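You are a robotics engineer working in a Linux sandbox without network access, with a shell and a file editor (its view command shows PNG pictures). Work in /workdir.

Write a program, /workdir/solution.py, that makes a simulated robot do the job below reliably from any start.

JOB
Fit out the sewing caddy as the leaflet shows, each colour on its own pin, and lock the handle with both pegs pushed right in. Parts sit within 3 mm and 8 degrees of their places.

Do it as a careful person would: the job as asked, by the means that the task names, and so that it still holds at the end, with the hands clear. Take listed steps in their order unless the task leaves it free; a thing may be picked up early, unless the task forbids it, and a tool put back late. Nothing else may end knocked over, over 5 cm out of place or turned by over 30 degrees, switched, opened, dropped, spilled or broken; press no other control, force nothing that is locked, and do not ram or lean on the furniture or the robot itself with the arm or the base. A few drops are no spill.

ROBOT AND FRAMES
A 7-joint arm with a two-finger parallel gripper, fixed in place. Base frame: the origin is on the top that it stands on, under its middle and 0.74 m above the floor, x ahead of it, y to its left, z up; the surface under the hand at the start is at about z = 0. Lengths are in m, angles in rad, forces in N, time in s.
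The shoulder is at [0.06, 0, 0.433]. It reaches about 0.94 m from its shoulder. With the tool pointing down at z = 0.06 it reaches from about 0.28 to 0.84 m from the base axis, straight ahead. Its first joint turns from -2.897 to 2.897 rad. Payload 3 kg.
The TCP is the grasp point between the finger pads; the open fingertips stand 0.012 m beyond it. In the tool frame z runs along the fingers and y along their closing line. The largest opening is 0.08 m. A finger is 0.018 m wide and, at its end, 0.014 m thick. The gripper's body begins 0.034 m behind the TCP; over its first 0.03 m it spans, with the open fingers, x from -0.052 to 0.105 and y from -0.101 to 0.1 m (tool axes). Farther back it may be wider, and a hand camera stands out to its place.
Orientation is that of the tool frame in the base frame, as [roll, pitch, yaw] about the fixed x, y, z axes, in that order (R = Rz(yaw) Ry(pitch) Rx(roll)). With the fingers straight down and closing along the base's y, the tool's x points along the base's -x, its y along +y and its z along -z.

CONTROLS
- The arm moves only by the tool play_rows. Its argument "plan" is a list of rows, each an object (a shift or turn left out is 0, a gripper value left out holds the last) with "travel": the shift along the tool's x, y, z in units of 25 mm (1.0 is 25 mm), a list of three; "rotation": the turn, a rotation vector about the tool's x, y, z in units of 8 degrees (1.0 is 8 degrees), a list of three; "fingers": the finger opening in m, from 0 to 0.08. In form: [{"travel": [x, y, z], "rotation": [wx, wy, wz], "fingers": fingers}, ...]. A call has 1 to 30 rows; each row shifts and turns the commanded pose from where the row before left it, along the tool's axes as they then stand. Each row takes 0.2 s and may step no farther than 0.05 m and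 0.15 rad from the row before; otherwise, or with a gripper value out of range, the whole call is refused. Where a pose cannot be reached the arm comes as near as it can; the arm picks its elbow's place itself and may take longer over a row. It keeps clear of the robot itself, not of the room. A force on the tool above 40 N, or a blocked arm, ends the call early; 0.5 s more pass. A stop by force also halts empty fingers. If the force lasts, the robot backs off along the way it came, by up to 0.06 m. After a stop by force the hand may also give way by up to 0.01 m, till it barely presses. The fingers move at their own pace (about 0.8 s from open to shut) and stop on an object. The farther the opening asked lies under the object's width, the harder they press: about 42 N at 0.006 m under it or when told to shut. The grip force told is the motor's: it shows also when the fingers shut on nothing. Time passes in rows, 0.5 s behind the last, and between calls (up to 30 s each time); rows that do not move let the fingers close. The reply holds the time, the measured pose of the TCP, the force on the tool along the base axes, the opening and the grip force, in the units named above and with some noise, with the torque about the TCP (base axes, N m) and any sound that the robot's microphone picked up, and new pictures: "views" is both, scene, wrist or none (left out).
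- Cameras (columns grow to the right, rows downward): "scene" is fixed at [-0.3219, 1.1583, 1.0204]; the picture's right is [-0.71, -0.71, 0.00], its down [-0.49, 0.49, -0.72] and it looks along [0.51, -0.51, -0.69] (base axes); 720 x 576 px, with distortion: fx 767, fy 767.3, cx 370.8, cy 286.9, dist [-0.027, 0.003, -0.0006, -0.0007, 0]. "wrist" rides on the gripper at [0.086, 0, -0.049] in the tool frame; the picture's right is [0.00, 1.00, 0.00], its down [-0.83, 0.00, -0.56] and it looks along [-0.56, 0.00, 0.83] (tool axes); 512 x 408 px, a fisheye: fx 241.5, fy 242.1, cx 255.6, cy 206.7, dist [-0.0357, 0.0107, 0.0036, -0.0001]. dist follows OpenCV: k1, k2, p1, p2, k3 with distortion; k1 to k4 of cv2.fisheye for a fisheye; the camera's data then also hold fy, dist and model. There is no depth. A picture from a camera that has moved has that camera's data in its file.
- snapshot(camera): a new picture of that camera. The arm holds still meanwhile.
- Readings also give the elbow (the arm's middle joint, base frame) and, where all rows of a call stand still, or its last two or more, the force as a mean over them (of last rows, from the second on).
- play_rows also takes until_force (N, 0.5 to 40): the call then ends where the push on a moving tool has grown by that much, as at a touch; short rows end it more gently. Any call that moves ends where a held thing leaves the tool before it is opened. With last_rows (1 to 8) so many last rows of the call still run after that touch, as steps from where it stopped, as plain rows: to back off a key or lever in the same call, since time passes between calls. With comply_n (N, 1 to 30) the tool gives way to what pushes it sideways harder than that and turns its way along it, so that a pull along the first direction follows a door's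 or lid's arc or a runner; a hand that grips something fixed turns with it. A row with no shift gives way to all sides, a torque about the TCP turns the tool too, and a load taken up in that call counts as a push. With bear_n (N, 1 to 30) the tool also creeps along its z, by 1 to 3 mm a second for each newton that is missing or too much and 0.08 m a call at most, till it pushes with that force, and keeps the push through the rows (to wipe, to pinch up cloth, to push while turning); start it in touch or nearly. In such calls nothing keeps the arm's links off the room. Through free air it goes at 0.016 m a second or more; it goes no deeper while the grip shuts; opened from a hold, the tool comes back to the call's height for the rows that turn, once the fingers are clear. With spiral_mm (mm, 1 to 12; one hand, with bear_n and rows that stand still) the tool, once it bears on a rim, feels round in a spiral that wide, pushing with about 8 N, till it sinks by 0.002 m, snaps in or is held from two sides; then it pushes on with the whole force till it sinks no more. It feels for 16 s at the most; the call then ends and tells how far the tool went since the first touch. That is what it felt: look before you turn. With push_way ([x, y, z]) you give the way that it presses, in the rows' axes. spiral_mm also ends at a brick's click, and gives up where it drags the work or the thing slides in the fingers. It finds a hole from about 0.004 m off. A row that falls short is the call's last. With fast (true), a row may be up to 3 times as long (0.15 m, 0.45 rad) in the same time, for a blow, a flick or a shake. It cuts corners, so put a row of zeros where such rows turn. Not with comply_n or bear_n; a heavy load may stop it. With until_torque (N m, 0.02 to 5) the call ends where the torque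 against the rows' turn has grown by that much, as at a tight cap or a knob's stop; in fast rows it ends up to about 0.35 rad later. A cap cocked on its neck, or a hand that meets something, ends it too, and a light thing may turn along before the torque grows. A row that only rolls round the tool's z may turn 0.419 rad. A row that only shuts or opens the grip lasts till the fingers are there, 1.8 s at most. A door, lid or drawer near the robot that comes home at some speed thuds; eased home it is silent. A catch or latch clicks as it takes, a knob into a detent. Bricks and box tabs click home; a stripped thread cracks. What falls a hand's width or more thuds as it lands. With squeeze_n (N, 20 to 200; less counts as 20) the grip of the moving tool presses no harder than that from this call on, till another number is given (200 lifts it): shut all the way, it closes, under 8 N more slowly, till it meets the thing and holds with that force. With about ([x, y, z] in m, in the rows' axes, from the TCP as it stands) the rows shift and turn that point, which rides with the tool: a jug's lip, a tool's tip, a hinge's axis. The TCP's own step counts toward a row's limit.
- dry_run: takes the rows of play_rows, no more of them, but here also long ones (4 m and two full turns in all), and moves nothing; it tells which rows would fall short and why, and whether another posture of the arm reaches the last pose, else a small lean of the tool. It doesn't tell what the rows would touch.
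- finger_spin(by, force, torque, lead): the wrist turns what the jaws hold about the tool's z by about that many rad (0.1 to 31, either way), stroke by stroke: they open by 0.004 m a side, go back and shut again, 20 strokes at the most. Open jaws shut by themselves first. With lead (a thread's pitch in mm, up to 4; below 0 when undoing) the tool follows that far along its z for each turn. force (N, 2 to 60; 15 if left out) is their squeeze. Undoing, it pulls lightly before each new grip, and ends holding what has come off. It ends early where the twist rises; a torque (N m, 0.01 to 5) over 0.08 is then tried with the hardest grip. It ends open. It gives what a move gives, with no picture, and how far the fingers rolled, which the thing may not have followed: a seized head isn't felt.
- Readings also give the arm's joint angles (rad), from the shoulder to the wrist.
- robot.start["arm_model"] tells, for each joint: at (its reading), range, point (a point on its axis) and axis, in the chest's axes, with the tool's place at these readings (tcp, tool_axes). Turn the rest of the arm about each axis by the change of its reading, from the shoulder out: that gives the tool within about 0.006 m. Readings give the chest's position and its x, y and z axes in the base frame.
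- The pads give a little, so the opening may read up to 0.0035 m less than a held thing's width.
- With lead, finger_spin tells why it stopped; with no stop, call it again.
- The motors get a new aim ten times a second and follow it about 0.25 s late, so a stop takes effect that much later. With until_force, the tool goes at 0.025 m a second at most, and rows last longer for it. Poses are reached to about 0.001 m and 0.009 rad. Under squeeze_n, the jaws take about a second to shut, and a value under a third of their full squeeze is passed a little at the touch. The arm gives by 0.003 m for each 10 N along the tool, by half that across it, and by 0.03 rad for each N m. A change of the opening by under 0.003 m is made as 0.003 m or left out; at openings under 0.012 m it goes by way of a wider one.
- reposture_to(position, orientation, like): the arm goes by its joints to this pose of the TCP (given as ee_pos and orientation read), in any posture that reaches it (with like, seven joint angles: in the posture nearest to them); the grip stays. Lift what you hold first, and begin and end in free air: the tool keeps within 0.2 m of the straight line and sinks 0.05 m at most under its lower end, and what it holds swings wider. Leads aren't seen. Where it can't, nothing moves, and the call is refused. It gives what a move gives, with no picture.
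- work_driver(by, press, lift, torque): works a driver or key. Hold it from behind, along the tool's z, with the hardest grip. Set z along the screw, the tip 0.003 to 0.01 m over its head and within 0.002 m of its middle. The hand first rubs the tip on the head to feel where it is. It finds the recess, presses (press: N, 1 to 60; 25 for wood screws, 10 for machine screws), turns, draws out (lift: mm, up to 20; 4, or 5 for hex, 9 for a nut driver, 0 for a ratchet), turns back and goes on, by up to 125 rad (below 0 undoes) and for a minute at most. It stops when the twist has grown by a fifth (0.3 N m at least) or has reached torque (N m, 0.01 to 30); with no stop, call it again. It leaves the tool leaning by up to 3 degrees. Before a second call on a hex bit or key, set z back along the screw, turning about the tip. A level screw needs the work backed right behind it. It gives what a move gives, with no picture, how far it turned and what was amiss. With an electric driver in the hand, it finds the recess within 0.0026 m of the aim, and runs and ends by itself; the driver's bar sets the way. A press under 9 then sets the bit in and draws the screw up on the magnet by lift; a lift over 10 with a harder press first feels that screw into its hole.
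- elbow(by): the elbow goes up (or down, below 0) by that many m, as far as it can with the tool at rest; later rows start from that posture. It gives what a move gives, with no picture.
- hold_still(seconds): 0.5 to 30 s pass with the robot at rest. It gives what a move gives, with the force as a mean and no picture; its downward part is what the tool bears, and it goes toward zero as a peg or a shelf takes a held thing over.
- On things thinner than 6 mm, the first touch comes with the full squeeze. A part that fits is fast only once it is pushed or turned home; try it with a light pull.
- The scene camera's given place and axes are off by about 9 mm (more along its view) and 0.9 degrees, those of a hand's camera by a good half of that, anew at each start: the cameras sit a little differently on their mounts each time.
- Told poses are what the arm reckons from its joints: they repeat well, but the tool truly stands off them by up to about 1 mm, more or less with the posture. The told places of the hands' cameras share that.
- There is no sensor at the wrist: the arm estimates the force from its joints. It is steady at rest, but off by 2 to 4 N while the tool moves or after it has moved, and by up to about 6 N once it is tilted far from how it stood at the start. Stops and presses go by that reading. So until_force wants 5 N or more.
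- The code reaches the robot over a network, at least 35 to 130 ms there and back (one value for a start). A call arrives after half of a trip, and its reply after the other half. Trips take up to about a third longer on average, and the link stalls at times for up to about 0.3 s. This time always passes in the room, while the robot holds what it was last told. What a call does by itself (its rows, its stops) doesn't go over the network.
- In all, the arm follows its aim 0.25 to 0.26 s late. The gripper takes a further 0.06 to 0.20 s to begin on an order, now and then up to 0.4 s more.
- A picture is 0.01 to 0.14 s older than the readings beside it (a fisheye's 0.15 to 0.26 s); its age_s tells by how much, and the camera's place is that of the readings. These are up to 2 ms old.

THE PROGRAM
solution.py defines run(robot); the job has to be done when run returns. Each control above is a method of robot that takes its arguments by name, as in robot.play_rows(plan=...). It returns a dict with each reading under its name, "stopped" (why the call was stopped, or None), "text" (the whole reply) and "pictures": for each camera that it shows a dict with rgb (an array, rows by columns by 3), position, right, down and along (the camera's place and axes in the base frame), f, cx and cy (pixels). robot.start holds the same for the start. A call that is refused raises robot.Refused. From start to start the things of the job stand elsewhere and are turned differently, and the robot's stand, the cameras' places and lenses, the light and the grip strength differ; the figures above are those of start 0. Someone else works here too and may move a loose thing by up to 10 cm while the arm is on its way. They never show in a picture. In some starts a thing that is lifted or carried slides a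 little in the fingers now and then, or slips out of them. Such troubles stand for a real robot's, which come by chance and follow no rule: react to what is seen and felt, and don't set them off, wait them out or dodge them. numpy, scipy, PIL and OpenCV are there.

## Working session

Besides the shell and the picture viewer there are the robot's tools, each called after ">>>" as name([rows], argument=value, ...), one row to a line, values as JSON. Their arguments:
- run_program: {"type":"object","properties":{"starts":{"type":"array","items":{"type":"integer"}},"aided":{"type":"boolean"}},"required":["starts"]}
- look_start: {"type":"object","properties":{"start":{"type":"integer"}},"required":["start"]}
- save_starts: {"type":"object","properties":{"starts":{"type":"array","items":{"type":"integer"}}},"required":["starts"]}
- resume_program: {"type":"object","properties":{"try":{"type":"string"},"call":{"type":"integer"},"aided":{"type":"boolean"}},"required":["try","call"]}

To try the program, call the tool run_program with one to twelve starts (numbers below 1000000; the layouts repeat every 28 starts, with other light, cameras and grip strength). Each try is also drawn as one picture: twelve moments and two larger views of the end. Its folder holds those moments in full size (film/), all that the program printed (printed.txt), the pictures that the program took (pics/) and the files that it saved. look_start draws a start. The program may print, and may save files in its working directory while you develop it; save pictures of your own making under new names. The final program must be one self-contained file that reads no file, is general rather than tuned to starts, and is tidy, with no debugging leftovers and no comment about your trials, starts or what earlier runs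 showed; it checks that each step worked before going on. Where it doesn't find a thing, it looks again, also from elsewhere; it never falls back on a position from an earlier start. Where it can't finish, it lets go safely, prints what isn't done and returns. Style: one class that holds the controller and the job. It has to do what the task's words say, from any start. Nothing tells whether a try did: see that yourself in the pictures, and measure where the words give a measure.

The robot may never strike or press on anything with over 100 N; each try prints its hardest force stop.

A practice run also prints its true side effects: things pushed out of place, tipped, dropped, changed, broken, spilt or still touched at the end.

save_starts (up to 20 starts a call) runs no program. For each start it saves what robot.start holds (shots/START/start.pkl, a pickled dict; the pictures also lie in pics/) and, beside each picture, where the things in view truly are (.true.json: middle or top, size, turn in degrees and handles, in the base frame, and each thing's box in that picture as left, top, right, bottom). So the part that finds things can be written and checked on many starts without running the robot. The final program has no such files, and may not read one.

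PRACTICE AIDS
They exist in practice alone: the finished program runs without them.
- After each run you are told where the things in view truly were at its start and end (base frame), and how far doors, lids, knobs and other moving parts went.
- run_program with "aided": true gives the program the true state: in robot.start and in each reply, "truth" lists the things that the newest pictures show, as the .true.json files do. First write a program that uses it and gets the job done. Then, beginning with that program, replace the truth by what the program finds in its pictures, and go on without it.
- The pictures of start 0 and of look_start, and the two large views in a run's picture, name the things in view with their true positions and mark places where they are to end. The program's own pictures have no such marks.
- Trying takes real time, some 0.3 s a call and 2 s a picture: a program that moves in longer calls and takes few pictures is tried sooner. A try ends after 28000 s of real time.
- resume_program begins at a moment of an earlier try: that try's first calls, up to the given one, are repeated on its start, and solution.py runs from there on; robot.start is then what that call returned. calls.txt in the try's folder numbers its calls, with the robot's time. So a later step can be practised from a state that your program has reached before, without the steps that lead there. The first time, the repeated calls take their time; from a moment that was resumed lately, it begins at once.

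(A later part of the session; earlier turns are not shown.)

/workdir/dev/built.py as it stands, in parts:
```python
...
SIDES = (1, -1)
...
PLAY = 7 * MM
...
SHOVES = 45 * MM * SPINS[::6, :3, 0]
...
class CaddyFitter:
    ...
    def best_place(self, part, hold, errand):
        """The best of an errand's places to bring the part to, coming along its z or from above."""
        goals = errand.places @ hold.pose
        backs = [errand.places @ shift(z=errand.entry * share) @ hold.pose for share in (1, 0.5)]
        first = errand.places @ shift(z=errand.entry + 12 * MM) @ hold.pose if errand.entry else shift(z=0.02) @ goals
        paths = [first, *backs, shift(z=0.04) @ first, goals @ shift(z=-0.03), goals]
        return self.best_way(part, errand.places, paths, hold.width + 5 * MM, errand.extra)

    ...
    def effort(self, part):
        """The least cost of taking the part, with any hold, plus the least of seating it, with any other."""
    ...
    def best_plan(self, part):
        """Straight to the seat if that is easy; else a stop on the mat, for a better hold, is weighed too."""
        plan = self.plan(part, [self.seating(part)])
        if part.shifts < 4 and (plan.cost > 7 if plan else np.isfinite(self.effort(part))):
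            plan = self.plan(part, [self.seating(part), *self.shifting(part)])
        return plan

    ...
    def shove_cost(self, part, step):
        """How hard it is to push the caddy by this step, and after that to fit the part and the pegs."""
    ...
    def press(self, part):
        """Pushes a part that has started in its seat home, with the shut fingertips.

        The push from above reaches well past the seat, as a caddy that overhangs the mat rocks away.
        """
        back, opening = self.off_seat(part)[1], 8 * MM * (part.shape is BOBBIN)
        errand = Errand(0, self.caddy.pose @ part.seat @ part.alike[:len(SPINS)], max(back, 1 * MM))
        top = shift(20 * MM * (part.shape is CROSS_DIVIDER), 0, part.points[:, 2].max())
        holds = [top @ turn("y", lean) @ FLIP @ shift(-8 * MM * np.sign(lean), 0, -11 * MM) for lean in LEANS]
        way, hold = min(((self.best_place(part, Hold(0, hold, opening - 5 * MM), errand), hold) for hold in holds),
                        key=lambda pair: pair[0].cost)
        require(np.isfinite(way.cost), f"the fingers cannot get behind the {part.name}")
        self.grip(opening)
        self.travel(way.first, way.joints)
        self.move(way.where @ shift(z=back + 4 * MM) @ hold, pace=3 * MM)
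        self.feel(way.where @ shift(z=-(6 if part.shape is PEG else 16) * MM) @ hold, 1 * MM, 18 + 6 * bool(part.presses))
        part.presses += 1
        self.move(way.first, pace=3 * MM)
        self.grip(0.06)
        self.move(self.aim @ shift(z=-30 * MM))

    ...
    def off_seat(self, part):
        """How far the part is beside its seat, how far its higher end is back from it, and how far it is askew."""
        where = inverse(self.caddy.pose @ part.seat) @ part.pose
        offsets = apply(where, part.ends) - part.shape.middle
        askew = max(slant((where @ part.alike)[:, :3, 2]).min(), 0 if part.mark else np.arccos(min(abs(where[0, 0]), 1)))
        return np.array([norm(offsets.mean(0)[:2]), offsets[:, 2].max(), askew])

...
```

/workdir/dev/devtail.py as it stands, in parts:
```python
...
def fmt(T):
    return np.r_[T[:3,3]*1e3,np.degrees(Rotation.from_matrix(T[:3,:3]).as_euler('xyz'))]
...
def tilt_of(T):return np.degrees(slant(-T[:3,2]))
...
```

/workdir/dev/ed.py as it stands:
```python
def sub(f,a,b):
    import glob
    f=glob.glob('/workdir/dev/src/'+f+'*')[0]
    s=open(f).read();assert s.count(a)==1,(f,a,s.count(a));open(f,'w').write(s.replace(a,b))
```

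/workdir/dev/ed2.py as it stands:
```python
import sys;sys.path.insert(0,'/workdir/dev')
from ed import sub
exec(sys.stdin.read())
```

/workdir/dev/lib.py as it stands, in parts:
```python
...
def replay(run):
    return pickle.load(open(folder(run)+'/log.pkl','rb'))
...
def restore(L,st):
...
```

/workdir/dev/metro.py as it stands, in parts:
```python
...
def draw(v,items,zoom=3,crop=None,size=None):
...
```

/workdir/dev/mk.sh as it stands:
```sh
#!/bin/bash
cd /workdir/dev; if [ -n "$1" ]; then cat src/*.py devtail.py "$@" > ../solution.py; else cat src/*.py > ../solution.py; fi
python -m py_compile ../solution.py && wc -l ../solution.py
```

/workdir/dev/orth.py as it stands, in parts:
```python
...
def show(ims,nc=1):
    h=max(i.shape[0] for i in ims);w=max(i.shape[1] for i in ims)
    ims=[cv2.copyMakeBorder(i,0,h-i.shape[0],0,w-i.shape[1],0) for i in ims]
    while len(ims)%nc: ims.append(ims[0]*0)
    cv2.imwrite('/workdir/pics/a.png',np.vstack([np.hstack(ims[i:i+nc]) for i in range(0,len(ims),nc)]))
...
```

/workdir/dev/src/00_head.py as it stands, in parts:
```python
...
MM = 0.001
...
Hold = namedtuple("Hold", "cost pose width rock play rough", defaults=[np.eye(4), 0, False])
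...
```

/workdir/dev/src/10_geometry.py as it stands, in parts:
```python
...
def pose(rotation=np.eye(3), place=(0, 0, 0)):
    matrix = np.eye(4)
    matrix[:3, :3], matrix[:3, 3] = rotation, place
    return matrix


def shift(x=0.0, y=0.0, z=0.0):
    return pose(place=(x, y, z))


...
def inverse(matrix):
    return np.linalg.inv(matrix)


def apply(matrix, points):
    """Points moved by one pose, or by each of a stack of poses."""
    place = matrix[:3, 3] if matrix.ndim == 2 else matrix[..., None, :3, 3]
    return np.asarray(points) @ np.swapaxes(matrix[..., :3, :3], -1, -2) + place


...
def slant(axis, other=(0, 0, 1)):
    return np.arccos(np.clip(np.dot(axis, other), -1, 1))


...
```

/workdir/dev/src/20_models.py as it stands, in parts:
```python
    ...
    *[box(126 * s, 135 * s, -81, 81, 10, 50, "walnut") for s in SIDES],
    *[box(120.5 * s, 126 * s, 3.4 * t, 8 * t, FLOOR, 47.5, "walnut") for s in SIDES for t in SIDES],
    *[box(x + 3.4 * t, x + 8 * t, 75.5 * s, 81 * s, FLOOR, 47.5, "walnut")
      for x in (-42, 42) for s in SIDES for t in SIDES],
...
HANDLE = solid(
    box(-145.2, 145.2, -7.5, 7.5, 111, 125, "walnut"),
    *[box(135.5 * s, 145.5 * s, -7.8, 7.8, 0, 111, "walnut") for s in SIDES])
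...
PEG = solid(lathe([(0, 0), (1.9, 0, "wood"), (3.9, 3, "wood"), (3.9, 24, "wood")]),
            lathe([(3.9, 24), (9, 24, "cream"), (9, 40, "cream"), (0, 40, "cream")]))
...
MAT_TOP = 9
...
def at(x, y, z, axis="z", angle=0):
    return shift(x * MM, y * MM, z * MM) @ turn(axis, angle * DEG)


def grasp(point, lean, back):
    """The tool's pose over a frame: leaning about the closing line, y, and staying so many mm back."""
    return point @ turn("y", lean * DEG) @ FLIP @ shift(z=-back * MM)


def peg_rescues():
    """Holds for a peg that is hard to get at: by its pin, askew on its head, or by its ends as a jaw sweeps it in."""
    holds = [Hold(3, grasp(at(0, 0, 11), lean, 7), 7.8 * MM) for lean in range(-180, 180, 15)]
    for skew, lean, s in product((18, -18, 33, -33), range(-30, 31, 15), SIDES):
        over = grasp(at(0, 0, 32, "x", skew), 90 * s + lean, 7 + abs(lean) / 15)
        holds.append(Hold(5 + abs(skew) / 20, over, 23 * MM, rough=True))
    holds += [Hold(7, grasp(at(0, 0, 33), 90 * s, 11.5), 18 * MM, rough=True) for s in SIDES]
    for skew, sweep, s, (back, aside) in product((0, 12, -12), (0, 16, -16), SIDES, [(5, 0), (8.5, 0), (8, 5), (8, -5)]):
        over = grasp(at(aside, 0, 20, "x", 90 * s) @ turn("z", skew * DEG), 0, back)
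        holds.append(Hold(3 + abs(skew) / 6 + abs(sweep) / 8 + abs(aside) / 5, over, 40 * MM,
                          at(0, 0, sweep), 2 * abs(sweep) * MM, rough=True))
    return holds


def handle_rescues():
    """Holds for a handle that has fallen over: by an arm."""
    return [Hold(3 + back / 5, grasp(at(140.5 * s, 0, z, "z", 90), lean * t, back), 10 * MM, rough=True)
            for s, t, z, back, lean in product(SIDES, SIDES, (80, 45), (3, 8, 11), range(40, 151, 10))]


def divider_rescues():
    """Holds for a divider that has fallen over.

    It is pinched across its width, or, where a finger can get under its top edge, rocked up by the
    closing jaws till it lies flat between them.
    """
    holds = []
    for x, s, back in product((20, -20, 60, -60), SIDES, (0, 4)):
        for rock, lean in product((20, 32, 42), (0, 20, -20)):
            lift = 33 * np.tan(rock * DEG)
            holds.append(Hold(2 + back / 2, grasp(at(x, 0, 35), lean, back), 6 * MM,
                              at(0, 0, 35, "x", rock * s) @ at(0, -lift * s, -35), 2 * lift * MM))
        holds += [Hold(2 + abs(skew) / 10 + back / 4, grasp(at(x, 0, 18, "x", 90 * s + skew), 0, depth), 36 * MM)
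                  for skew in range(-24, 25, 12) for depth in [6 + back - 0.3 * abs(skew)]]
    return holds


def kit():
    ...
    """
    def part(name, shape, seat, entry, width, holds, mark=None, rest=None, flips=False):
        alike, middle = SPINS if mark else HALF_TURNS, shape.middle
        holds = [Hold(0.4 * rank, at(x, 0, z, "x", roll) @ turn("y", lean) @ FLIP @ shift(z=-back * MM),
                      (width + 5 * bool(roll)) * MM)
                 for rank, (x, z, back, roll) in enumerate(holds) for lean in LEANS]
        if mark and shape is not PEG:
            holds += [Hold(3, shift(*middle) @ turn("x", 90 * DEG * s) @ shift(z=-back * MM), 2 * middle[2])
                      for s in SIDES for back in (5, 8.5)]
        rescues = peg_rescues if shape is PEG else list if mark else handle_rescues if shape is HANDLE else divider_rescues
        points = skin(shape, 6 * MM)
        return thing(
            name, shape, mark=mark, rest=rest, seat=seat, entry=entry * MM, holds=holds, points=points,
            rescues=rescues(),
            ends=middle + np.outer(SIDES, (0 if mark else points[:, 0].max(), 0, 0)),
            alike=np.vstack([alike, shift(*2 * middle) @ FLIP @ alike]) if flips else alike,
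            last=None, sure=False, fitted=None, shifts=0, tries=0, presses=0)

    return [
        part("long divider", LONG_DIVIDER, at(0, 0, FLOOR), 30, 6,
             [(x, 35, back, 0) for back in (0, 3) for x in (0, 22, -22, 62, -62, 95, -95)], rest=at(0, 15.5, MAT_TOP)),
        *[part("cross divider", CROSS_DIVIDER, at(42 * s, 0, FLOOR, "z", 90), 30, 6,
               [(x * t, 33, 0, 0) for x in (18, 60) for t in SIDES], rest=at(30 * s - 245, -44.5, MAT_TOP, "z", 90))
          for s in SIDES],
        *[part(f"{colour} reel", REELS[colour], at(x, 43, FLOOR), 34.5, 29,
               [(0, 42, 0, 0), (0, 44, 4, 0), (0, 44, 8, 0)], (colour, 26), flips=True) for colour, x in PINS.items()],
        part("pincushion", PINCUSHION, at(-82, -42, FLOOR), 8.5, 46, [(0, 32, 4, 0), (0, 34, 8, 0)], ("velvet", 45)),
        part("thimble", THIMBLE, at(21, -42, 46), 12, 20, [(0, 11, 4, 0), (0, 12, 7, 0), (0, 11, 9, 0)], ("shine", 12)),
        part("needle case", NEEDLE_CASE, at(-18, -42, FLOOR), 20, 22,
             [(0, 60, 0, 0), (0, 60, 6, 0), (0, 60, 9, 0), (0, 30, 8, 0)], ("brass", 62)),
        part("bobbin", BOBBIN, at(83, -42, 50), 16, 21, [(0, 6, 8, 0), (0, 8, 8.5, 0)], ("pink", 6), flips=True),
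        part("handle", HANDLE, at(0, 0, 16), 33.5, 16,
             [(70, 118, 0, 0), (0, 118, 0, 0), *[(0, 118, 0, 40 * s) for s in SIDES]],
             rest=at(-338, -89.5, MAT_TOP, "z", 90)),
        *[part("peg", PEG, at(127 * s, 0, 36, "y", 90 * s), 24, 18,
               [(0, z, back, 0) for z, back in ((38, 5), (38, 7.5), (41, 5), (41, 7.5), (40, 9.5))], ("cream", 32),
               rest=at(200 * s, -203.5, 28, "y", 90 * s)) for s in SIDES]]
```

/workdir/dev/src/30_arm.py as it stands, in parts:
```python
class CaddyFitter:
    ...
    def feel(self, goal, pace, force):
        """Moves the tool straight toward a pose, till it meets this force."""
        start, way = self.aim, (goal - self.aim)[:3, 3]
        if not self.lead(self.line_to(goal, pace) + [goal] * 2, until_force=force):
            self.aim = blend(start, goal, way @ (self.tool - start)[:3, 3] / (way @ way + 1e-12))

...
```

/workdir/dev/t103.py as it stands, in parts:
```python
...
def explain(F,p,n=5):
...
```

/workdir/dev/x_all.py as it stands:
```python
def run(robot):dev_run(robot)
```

```bash
cd /workdir/runs/040_start230; cut -c1-170 trace.txt | head -50; ls film; ls -la
```

```text
    caddy err[-0.6  0.5 -0.1] tilt 2/2 dyaw -0.1 s0
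    found s1 cpu 155
      long divider 0.51 err[0.2 0.5 0.5] tilt 64/66 dyaw -0.0
      cross divider 0.54 err[-0.2 -0.   0.2] tilt 0/0 dyaw -0.1
      cross divider 0.58 err[-0.2 -0.4  0.2] tilt 1/0 dyaw -0.0
      red reel 0.58 err[-0.3  0.1  0. ] tilt 0/0
      orange reel 0.56 err[-0.2  0.2 -0.1] tilt 0/0
      yellow reel 0.56 err[-0.3  0.4 -0.1] tilt 180/0
      green reel 0.55 err[-0.4  0.4  0.1] tilt 180/0
      blue reel 0.53 err[-0.3  0.2  0. ] tilt 0/0
      purple reel 0.52 err[-0.3  0.2  0. ] tilt 1/0
      pincushion 0.52 err[-0.2  0.6 -0.1] tilt 0/0
      thimble 0.37 err[-0.4  0.6 -0.7] tilt 0/0
      needle case 0.34 err[-0.4  0.8 -0.1] tilt 90/90
      bobbin 0.46 err[-0.2  0.4 -0.1] tilt 180/0
      handle 0.49 err[ 0.1 -0.3 -1.1] tilt 1/0 dyaw -0.3
      peg 0.39 err[-0.3  0.5  0. ] tilt 94/4
      peg 0.39 err[-355.5   59.1  -13.7] tilt 100/4
== long divider #37 t192 s2
  search long divider #37 t192 s3
    found s4 cpu 3
      long divider 0.60 err[0.2 0.6 0.1] tilt 64/66 dyaw -0.1
  plan long divider cpu 4 None
  make_way long divider #50 t249 s5
  plan long divider cpu 4 None
  plan long divider cpu 4 None
  plan long divider cpu 4 None
  plan long divider cpu 4 None
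  shove [ -0. -45.   0.] #50 t249 [ -34.4 -165.1    5.3   -0.1    2.2  -93.1] s6
    caddy err[ 0.3  0.8 -0.4] tilt 2/2 dyaw -0.2 s7
   -> [ -74.9 -166.6    5.    -0.1    2.3  -93.1]
  -> False cpu 115
== long divider #70 t331 s8
  search long divider #70 t331 s9
    found s10 cpu 52
      long divider 0.63 err[-0.4  0.2  0.1] tilt 119/119 dyaw -0.1
  plan long divider cpu 0 None
  make_way long divider #83 t366 s11
  plan long divider cpu 0 None
  plan long divider cpu 0 None
  plan long divider cpu 0 None
  plan long divider cpu 0 None
    FAIL there is no way to grasp the long divider
  recover #83 t366
== long divider #83 t366 s12
  search long divider #83 t366 s13
    found s14 cpu 3
      long divider 0.63 err[-0.5  0.2  0.1] tilt 118/119 dyaw -0.1
  plan long divider cpu 0 None
  make_way long divider #96 t428 s15
00_0s.png
01_26s.png
02_53s.png
03_104s.png
04_136s.png
05_170s.png
06_222s.png
07_298s.png
08_397s.png
09_502s.png
10_647s.png
11_779s.png
total 19264
drwxr-xr-x  4 agent agent     4096 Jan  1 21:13 .
drwxr-xr-x 89 agent agent     4096 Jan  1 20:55 ..
-rw-r--r--  1 agent agent     4900 Jan  1  1970 calls.txt
drwxr-xr-x  2 agent agent     4096 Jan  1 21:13 film
-rw-r--r--  1 agent agent  1494765 Jan  1  1970 film.png
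-rw-r--r--  1 agent agent 17025627 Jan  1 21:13 log.pkl
drwxr-xr-x  2 agent agent     4096 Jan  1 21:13 pics
-rw-r--r--  1 agent agent      493 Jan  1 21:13 printed.txt
-rw-r--r--  1 agent agent   104872 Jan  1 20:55 solution.py
-rw-r--r--  1 agent agent  1057772 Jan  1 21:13 state.pkl
-rw-r--r--  1 agent agent     4820 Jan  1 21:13 trace.txt
```

View /workdir/runs/040_start230/film.png

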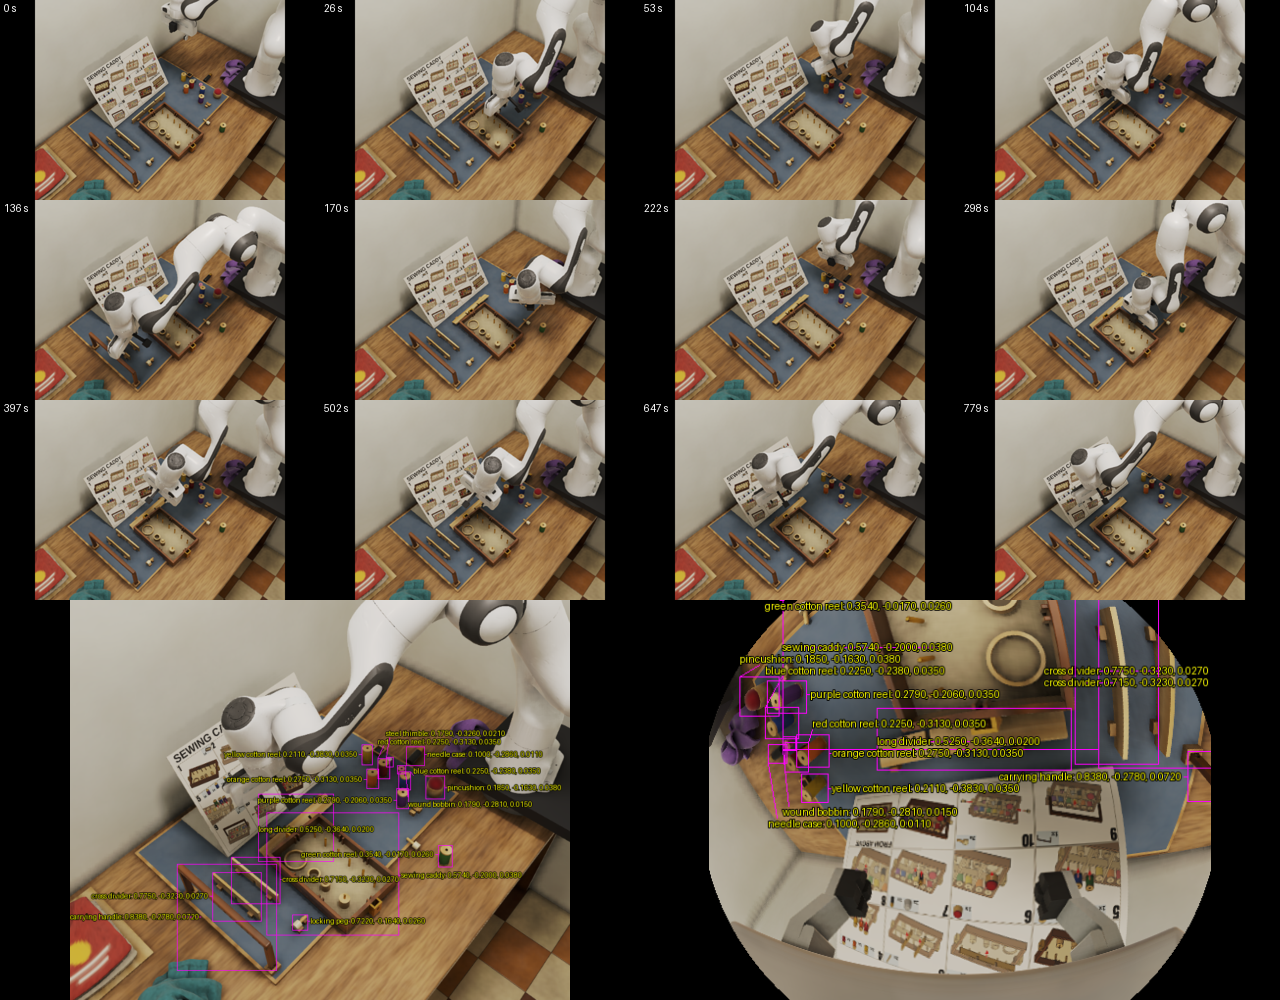

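```bash
cd /workdir/dev; cat lib.py; cat t103.py; cat t107.py; awk 'length>120{print FILENAME": "FNR": "length}' src/*.py
```

```text
import sys,glob,pickle,time,os,json;sys.path.insert(0,'/workdir/dev')
_src=''.join(open(f).read() for f in sorted(glob.glob('/workdir/dev/src/*.py')))
open('/workdir/dev/built.py','w').write(_src)
exec(compile(_src,'/workdir/dev/built.py','exec'))
exec(compile(open('/workdir/dev/devtail.py').read(),'/workdir/dev/devtail.py','exec'))
np.set_printoptions(precision=2,suppress=True,linewidth=200)
def offline(start):
    return CaddyFitter(SimpleNamespace(start=start))
def draw(F,v,items,zoom=2,size=None,at=None):
    im=cv2.resize((255*(v.lens['rgb']/255.)**0.7).astype(np.uint8)[:,:,::-1],None,fx=zoom,fy=zoom,interpolation=cv2.INTER_CUBIC);U=[np.zeros((0,2))]
    for it in items:
        if it.pose is None:continue
        P,T=F.edges(it,v,8/zoom);uv=project(v.lens,F.camera(v),P);U.append(uv)
        for u in uv:cv2.circle(im,tuple(np.round(((u+0.5)*zoom-0.5)*4).astype(int)),4,(0,255,0),-1,cv2.LINE_AA,2)
    if size:
        c=(project(v.lens,F.camera(v),at) if at is not None else np.vstack(U).mean(0) if len(np.vstack(U)) else np.zeros(2))*zoom
        return cv2.getRectSubPix(im,size if isinstance(size,tuple) else (size,size),(float(c[0]),float(c[1])))
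    return im
def label(im,t): return cv2.putText(im.copy(),str(t),(4,16),0,0.5,(0,255,255),1,cv2.LINE_AA)
def show(ims,nc=1):
    h=max(i.shape[0] for i in ims);w=max(i.shape[1] for i in ims)
    ims=[cv2.copyMakeBorder(i,0,h-i.shape[0],0,w-i.shape[1],0) for i in ims]
    while len(ims)%nc: ims.append(ims[0]*0)
    cv2.imwrite('/workdir/pics/a.png',np.vstack([np.hstack(ims[i:i+nc]) for i in range(0,len(ims),nc)]))
SURVEYS={int(f.split('start')[1].split('/')[0]):f for f in sorted(glob.glob('/workdir/runs/00[89]_start*/log.pkl')) if 'start8' not in f}
def load(s):
    L=pickle.load(open(SURVEYS[s],'rb'));F=offline(L[0]);V=[]
    for r in L[1:]:
        F.note(r);V.append(F.view_of(r['pictures']['wrist']));V[-1].opening=r['width']
    return F,V,L
def shot(s):
    st=pickle.load(open(f'/workdir/shots/{s}/start.pkl','rb'));F=offline(st)
    T=json.load(open(glob.glob(f'/workdir/shots/{s}/pics/*scene*.true.json')[0]));T=T['things'] if isinstance(T,dict) else T
    return F,T,st
def why(F,G,opening,part=None):
    out=[]
    for nm,pts in (('palm',F.palm_points),('tips',skin(fingers(opening),4.5*MM))):
        P=apply(G,pts)
        for o in F.obstacles():
            if o is part and nm=='tips':continue
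            d=distance(o.shape,o.pose,P,.02)
            if d.min()<(.008 if nm=='palm' else .002):out.append('%s/%s %.0f@%s'%(nm,o.name,d.min()*1e3,(pts[d.argmin()]*1e3).round().astype(int)))
    j,m=F.postures(G[None]);return 'm%.2f q4 %.2f '%(m[0],j[0,3])+'; '.join(out)
def folder(run):
    a,_,b=run.partition('_');return glob.glob(f'/workdir/runs/{a}_start{b}' if b else f'/workdir/runs/{a}_*')[0]
def replay(run):
    return pickle.load(open(folder(run)+'/log.pkl','rb'))
def reply(L,n):
    r=dict(L[n][2]);r['pictures']={k:{**p,'rgb':cv2.imdecode(p['rgb'],1)} for k,p in r['pictures'].items()};return r
def view_at(F,L,n,on_hand=True):
    k=max(k for k in range(n+1) if 'ee_pos' in L[k][2]);held=[(p,p.held) for p in F.parts]
    for p,_ in held:p.held=False
    F.note(L[k][2])
    for p,h in held:p.held=h
    return F.view_of(reply(L,n)['pictures']['wrist' if on_hand else 'scene'],on_hand)
def restore(L,st):
    F=offline(reply(L,0));F.mount=st['mount'];F.tints=dict(st['tints']);V=[]
    for n,on_hand,nudge in st['views']:
        V.append(view_at(F,L,n,on_hand));V[-1].nudge=nudge.copy()
    F.note(L[max(k for k in range(st['call']+1) if 'ee_pos' in L[k][2])][2])
    for t,d in zip(F.things,st['things']):vars(t).update(d)
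    LOG[:]=L[:st['call']+1]
    return F,V,[F.things[k] for k in st['items']]
from t102 import *
def explain(F,p,n=5):
    rows=[]
    for h in F.holds_for(p):
        for g in p.pose@p.alike@h.rock@h.pose:
            o=h.width+h.play+PLAY/2
            if tilt_of(g)<62:
                T=apply(g,skin(fingers(o),4.5*MM))
                if T[:,2].min()>p.pose[2,3]-.02:rows.append((min(F.least_distance(apply(g,F.palm_points)[None],.02)[0]-.002,F.least_distance(T[None],.02,p)[0]-.0005),tilt_of(g),h,g,o))
    rows.sort(key=lambda r:-r[0])
    for d,tl,h,G,o in rows[:n]:print('   tilt %.0f'%tl,'c%.1f'%h.cost,fmt(h.pose).round(),'play %.0f'%(h.play*1e3),why(F,G,o,p)[:130])
if __name__=='__main__':
  if sys.argv[1]=='0':
    for n,w in pickle.load(open('/tmp/pegfail0.pkl','rb'))+pickle.load(open('/tmp/pegfail1.pkl','rb')):
        if n in(0,2,12,24):
            F,W=setup(n);p=F.parts[14];p.pose=w;m=inverse(F.mat.pose)@w;print(n,'head',apply(m,(0,0,.032))*1e3,'axis',m[:3,2],'base',w[:3,3]*1e3);explain(F,p,4)
  else:
    for run,k in [('031_287',201),('031_289',225)]:
        L,S=replay(run);F,V,(p,)=restore(L,S[k]);P=F.best_plan(p)
        print(run,P and ('cost %.1f'%P.cost,fmt(P.hold.pose).round(),P.hold.play,tilt_of(P.pick.first),P.errand.cost),[round(F.shove_cost(p,s),1) for s in SHOVES] if not P else '')
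        if not P:
            F.caddy.pose=F.caddy.pose@shift(-.045);F.follow_caddy();explain(F,p,8)
"""fallen handle on a cleared mat"""
from t102 import *
for n,(x,y,z,roll,yaw) in eval(sys.argv[1]):
    F,W=setup(n);p=F.parts[13];p.fitted=None
    for k in (14,15):F.parts[k].pose=W[k]
    p.pose=F.mat.pose@at(x,y,z,'z',yaw)@turn('x',roll*DEG);t=time.time();print('layout',n,'middle',apply(inverse(F.mat.pose)@p.pose,p.shape.middle).round(3))
    for step in range(4):
        P=F.best_plan(p)
        if not P:print('  no plan; effort',F.effort(p),'%.0fs'%(time.time()-t));break
        w=F.best_place(p,P.hold,P.errand)
        print('  cost %.1f'%P.cost,'hold',fmt(P.hold.pose).round(),'pick %.1f tilt %.0f'%(P.pick.cost,tilt_of(P.pick.first)),'-> seat' if P.errand.entry else fmt(inverse(F.mat.pose)@w.where).round(),'tilt %.0f'%tilt_of(w.first),'%.0fs'%(time.time()-t),flush=True)
        if P.errand.entry:break
        p.pose=w.where;p.shifts+=1
src/20_models.py: 115: 121
src/20_models.py: 161: 123
src/60_hand.py: 107: 122
src/60_hand.py: 132: 121
```

```bash
cd /workdir/dev; cat > t108.py <<'E'
from t103 import *
L,S=replay('040_230')
for k in (5,11):
    F,V,(p,)=restore(L,S[k]);m=inverse(F.mat.pose)@p.pose;print('state',k,fmt(m),'caddy',fmt(inverse(F.mat.pose)@F.caddy.pose))
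    print(' top edge',apply(m,[(0,0,.036)])*1e3,'bottom',apply(m,[(0,0,0)])*1e3)
    explain(F,p,6)
    print([ (s*1e3,round(F.shove_cost(p,s),1)) for s in SHOVES])
F,V,(p,)=restore(L,S[10]);show([draw(F,v,[p],2,(640,420)) for v in V],2)
E
OMP_NUM_THREADS=1 python t108.py
```

```text
state 5 [-0.84 18.55 20.75 64.32  0.07 -0.05] caddy [ -34.44 -165.12    5.25   -0.1     2.23  -93.12]
 top edge [[ -0.85 -13.89  36.35]] bottom [[-0.84 18.55 20.75]]
   tilt 14 c4.2 [ -20.   -6.   19. -102.    0.    0.] play 0 m0.20 q4 1.86 palm/leaflet -1@[-20  80 -45]; tips/caddy 1@[ 10 -40  -6]
   tilt 14 c4.2 [ 20.   6.  19. 102.   0.   0.] play 0 m0.88 q4 1.91 palm/leaflet -1@[ 20 -80 -45]; tips/caddy 1@[-10  40  -6]
   tilt 14 c4.2 [ 60.   6.  19. 102.   0.   0.] play 0 m0.92 q4 2.02 palm/leaflet -1@[ 20 -80 -45]; tips/caddy 1@[ -6  46 -16]
   tilt 14 c4.2 [ -60.   -6.   19. -102.    0.    0.] play 0 m0.28 q4 1.98 palm/leaflet -1@[-20  80 -45]; tips/caddy 1@[  6 -46 -16]
   tilt 14 c4.2 [  20.   -6.   19. -102.    0.    0.] play 0 m0.20 q4 1.75 palm/leaflet -1@[-20  80 -45]; tips/caddy -2@[ -5 -20  12]
   tilt 14 c4.2 [-20.   6.  19. 102.   0.   0.] play 0 m0.82 q4 1.80 palm/leaflet -1@[ 20 -80 -45]; tips/caddy -2@[ 5 20 12]
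[(array([45.,  0.,  0.]), np.float64(inf)), (array([ 0., 45.,  0.]), np.float64(inf)), (array([-45.,   0.,   0.]), inf), (array([ -0., -45.,   0.]), np.float64(7.0))]
state 11 [-25.2   12.35  29.43 119.44   0.1   -0.08] caddy [ -74.88 -166.6     5.03   -0.15    2.27  -93.14]
 top edge [[-25.27 -19.    11.73]] bottom [[-25.2   12.35  29.43]]
[(array([45.,  0.,  0.]), np.float64(inf)), (array([ 0., 45.,  0.]), inf), (array([-45.,   0.,   0.]), inf), (array([ -0., -45.,   0.]), inf)]
```

View /workdir/pics/a.png

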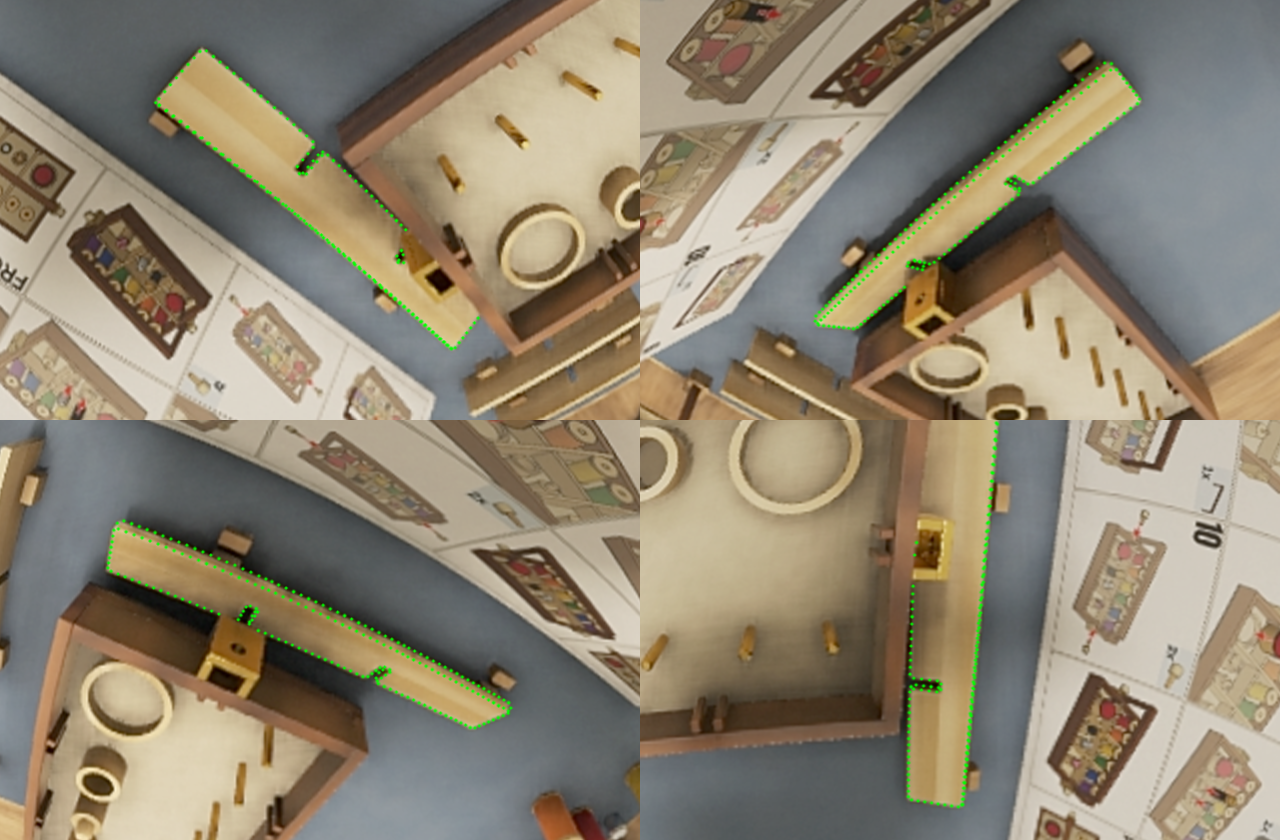

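```bash
cd /workdir/dev; cp -r src /tmp/src_ctx11a; python ed2.py <<'E'
sub('20_','''    for skew, sweep, s, (back, aside) in product((0, 12, -12), (0, 16, -16), SIDES, [(5, 0), (8.5, 0), (8, 5), (8, -5)]):
''','''    offsets = [(5, 0), (8.5, 0), (8, 5), (8, -5)]
    for skew, sweep, s, (back, aside) in product((0, 12, -12), (0, 16, -16), SIDES, offsets):
''')
sub('20_','''def divider_rescues():
    """Holds for a divider that has fallen over.
''','''def divider_rescues(*stations):
    """Holds for a divider that has fallen over, so many mm from its middle.
''')
sub('20_','''    for x, s, back in product((20, -20, 60, -60), SIDES, (0, 4)):
''','''    for x, s, back in product(np.outer(stations, SIDES).ravel(), SIDES, (0, 4)):
''')
sub('20_','''mark=None, rest=None, flips=False):''','''mark=None, rest=None, flips=False, rescues=()):''')
sub('20_','''        rescues = peg_rescues if shape is PEG else list if mark else handle_rescues if shape is HANDLE else divider_rescues
''','')
sub('20_','''            rescues=rescues(),
            ends=middle''','''            rescues=list(rescues), ends=middle''')
sub('20_','''for x in (0, 22, -22, 62, -62, 95, -95)], rest=at(0, 15.5, MAT_TOP)),''','''for x in (0, 22, -22, 62, -62, 95, -95)],
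             rest=at(0, 15.5, MAT_TOP), rescues=divider_rescues(20, 60, 100)),''')
sub('20_','''for t in SIDES], rest=at(30 * s - 245, -44.5, MAT_TOP, "z", 90))
          for s in SIDES],''','''for t in SIDES],
               rest=at(30 * s - 245, -44.5, MAT_TOP, "z", 90), rescues=divider_rescues(20, 60)) for s in SIDES],''')
sub('20_','''rest=at(-338, -89.5, MAT_TOP, "z", 90)),''','''rest=at(-338, -89.5, MAT_TOP, "z", 90), rescues=handle_rescues()),''')
sub('20_','''rest=at(200 * s, -203.5, 28, "y", 90 * s)) for''','''rest=at(200 * s, -203.5, 28, "y", 90 * s), rescues=peg_rescues()) for''')
sub('60_','''        self.feel(way.where @ shift(z=-(6 if part.shape is PEG else 16) * MM) @ hold, 1 * MM, 18 + 6 * bool(part.presses))
''','''        beyond = (6 if part.shape is PEG else 16) * MM
        self.feel(way.where @ shift(z=-beyond) @ hold, 1 * MM, 24 if part.presses else 18)
''')
sub('60_','''        askew = max(slant((where @ part.alike)[:, :3, 2]).min(), 0 if part.mark else np.arccos(min(abs(where[0, 0]), 1)))
        return np.array([norm(offsets.mean(0)[:2]), offsets[:, 2].max(), askew])''','''        tilt = slant((where @ part.alike)[:, :3, 2]).min()
        swerve = 0 if part.mark else np.arccos(min(abs(where[0, 0]), 1))
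        return np.array([norm(offsets.mean(0)[:2]), offsets[:, 2].max(), max(tilt, swerve)])''')
E
cat > t108.py <<'E'
from t103 import *
L,S=replay('040_230')
for k in (5,11):
    F,V,(p,)=restore(L,S[k]);m=inverse(F.mat.pose)@p.pose;print('state',k,fmt(m),'caddy',fmt(inverse(F.mat.pose)@F.caddy.pose))
    explain(F,p,4);t=time.time()
    for step in range(3):
        P=F.best_plan(p)
        if not P:print('  no plan; effort',F.effort(p),'%.0fs'%(time.time()-t));break
        w=F.best_place(p,P.hold,P.errand)
        print('  cost %.1f'%P.cost,'hold',fmt(P.hold.pose).round(),'pick %.1f tilt %.0f'%(P.pick.cost,tilt_of(P.pick.first)),'-> seat' if P.errand.entry else fmt(inverse(F.mat.pose)@w.where).round(),'tilt %.0f'%tilt_of(w.first),'%.0fs'%(time.time()-t),flush=True)
        if P.errand.entry:break
        p.pose=w.where;p.shifts+=1
E
OMP_NUM_THREADS=1 python t108.py;awk 'length>120{print FILENAME": "FNR": "length}' src/*.py
```

```text
state 5 [-0.84 18.55 20.75 64.32  0.07 -0.05] caddy [ -34.44 -165.12    5.25   -0.1     2.23  -93.12]
   tilt 22 c4.0 [100.   0.  39. 180.   0.   0.] play 59 m0.36 q4 2.35 
   tilt 22 c4.0 [-100.    0.   39.  180.    0.    0.] play 59 m0.28 q4 2.34 
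   tilt 32 c4.0 [100.   0.  39. 180.   0.   0.] play 41 m0.24 q4 2.39 
   tilt 32 c4.0 [-100.    0.   39.  180.    0.    0.] play 41 m0.24 q4 2.39 
  cost 2.6 hold [100.   0.  35. 180.   0.   0.] pick 0.6 tilt 22 -> seat tilt 2 0s
state 11 [-25.2   12.35  29.43 119.44   0.1   -0.08] caddy [ -74.88 -166.6     5.03   -0.15    2.27  -93.14]
  no plan; effort inf 8s
```

```bash
cd /workdir/dev; cat > t109.py <<'E'
from t103 import *
L,S=replay('040_230')
F,V,(p,)=restore(L,S[11])
for h in p.rescues:
    if h.width>.03 and abs(h.pose[0,3])>.09:
        for g in p.pose@p.alike@h.rock@h.pose:
            if tilt_of(g)<30 and (inverse(F.mat.pose)@g)[0,3]>0:print('tilt %.0f'%tilt_of(g),'c%.1f'%h.cost,fmt(h.pose).round(),why(F,g,h.width+PLAY/2,p)[:130])
E
OMP_NUM_THREADS=1 python t109.py
```

```text
tilt 5 c4.4 [100.  -1.  18.  66.   0.   0.] m0.63 q4 2.21 palm/leaflet 3@[-20 -94 -34]; tips/mat -0@[ 9 34  8]
tilt 17 c3.2 [100.   2.  18.  78.   0.   0.] m0.44 q4 2.27 palm/caddy 6@[-52  17 -43]; tips/mat -1@[-9 30  8]; tips/table 1@[ 9 34 12]
tilt 29 c2.0 [100.   6.  18.  90.   0.   0.] m0.30 q4 2.30 palm/mat 0@[ 20  94 -34]; palm/caddy 1@[-52  17 -43]; tips/mat -1@[-9 34  3]; tips/table -1@[ 9 34 12]
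tilt 5 c5.4 [100.   3.  17.  66.   0.   0.] m0.64 q4 2.22 palm/leaflet 5@[-20 -94 -34]; tips/mat -1@[ 9 34 12]
tilt 17 c4.2 [100.   6.  17.  78.   0.   0.] m0.44 q4 2.28 palm/caddy 5@[-52  17 -43]; tips/mat -2@[ 9 27 12]
tilt 29 c3.0 [100.  10.  18.  90.   0.   0.] m0.30 q4 2.31 palm/mat 3@[ 20  94 -34]; palm/caddy 1@[-52  17 -43]; tips/mat -1@[ 9 23 12]
tilt 29 c2.0 [-100.   -6.   18.  -90.    0.    0.] m0.30 q4 2.31 palm/mat 0@[-20 -94 -34]; palm/caddy 1@[ 76 -13 -48]; tips/mat -1@[  9 -34   3]; tips/table -1@[ -9 -34  12]
tilt 17 c3.2 [-100.   -2.   18.  -78.    0.    0.] m0.26 q4 2.26 palm/caddy 7@[108 -13 -48]; tips/mat -1@[  9 -30   8]; tips/table 1@[ -9 -34  12]
tilt 5 c4.4 [-100.    1.   18.  -66.    0.    0.] m0.18 q4 2.18 palm/leaflet 3@[ 20  94 -34]; tips/mat -0@[ -9 -34   8]
tilt 29 c3.0 [-100.  -10.   18.  -90.    0.    0.] m0.30 q4 2.32 palm/mat 3@[-20 -94 -34]; palm/caddy 5@[ 76 -13 -48]; tips/mat -1@[ -9 -23  12]
tilt 17 c4.2 [-100.   -6.   17.  -78.    0.    0.] m0.25 q4 2.27 tips/mat -2@[ -9 -27  12]
tilt 5 c5.4 [-100.   -3.   17.  -66.    0.    0.] m0.18 q4 2.19 palm/leaflet 5@[ 20  94 -34]; tips/mat -1@[ -9 -34  12]
```

```bash
cd /workdir/dev; python ed2.py <<'E'
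sub('20_','''    for x, s, back in product(np.outer(stations, SIDES).ravel(), SIDES, (0, 4)):
        for rock, lean in product((20, 32, 42), (0, 20, -20)):
''','''    for x, s in product(np.outer(stations, SIDES).ravel(), SIDES):
        for back, rock, lean in product((0, 4), (20, 32, 42), (0, 20, -20)):
''')
sub('20_','''        holds += [Hold(2 + abs(skew) / 10 + back / 4, grasp(at(x, 0, 18, "x", 90 * s + skew), 0, depth), 36 * MM)
                  for skew in range(-24, 25, 12) for depth in [6 + back - 0.3 * abs(skew)]]
''','''        for back, skew in product((6, 10, 12), range(-24, 25, 12)):
            over = grasp(at(x, 0, 18, "x", 90 * s + skew), 0, back - 0.3 * abs(skew))
            holds.append(Hold(0.5 + back / 4 + abs(skew) / 10, over, 36 * MM))
''')
E
OMP_NUM_THREADS=1 python t108.py; ./mk.sh x_all.py
```

```text
state 5 [-0.84 18.55 20.75 64.32  0.07 -0.05] caddy [ -34.44 -165.12    5.25   -0.1     2.23  -93.12]
   tilt 22 c4.0 [100.   0.  39. 180.   0.   0.] play 59 m0.36 q4 2.35 
   tilt 22 c4.0 [-100.    0.   39.  180.    0.    0.] play 59 m0.28 q4 2.34 
   tilt 32 c4.0 [100.   0.  39. 180.   0.   0.] play 41 m0.24 q4 2.39 
   tilt 32 c4.0 [-100.    0.   39.  180.    0.    0.] play 41 m0.24 q4 2.39 
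  cost 2.6 hold [100.   0.  35. 180.   0.   0.] pick 0.6 tilt 22 -> seat tilt 2 0s
state 11 [-25.2   12.35  29.43 119.44   0.1   -0.08] caddy [ -74.88 -166.6     5.03   -0.15    2.27  -93.14]
   tilt 5 c5.9 [100.   4.  16.  66.   0.   0.] play 0 m0.64 q4 2.22 palm/leaflet 7@[-20 -94 -34]; tips/mat 1@[ 9 34 12]
   tilt 5 c5.9 [-100.   -4.   16.  -66.    0.    0.] play 0 m0.18 q4 2.20 palm/leaflet 7@[ 20  94 -34]; tips/mat 1@[ -9 -34  12]
   tilt 5 c5.9 [100.  -4.  16. -66.   0.   0.] play 0 m0.31 q4 1.57 palm/leaflet 7@[ 20  94 -34]; palm/caddy -3@[-20 -31 -34]; tips/mat 1@[ -9 -34  12]; tips/caddy -4@[ -5 -30  -6]
   tilt 5 c5.9 [-100.    4.   16.   66.    0.    0.] play 0 m0.69 q4 1.59 palm/leaflet 7@[-20 -94 -34]; palm/caddy -3@[ 20  31 -34]; tips/mat 1@[ 9 34 12]; tips/caddy -4@[ 5 30 -6]
  cost 27.2 hold [100.   4.  16.  66.   0.   0.] pick 3.8 tilt 5 [-140. -117.   60.   90.    2.  -93.] tilt 24 28s
  cost 22.2 hold [100.   6.  18.  90.   0.   0.] pick 0.0 tilt 2 [ -10. -220.   56.   90.   -2.   87.] tilt 2 111s
  cost 5.4 hold [ 60.   0.  35. 180.  20.   0.] pick 3.0 tilt 50 -> seat tilt 18 114s
1841 ../solution.py
```

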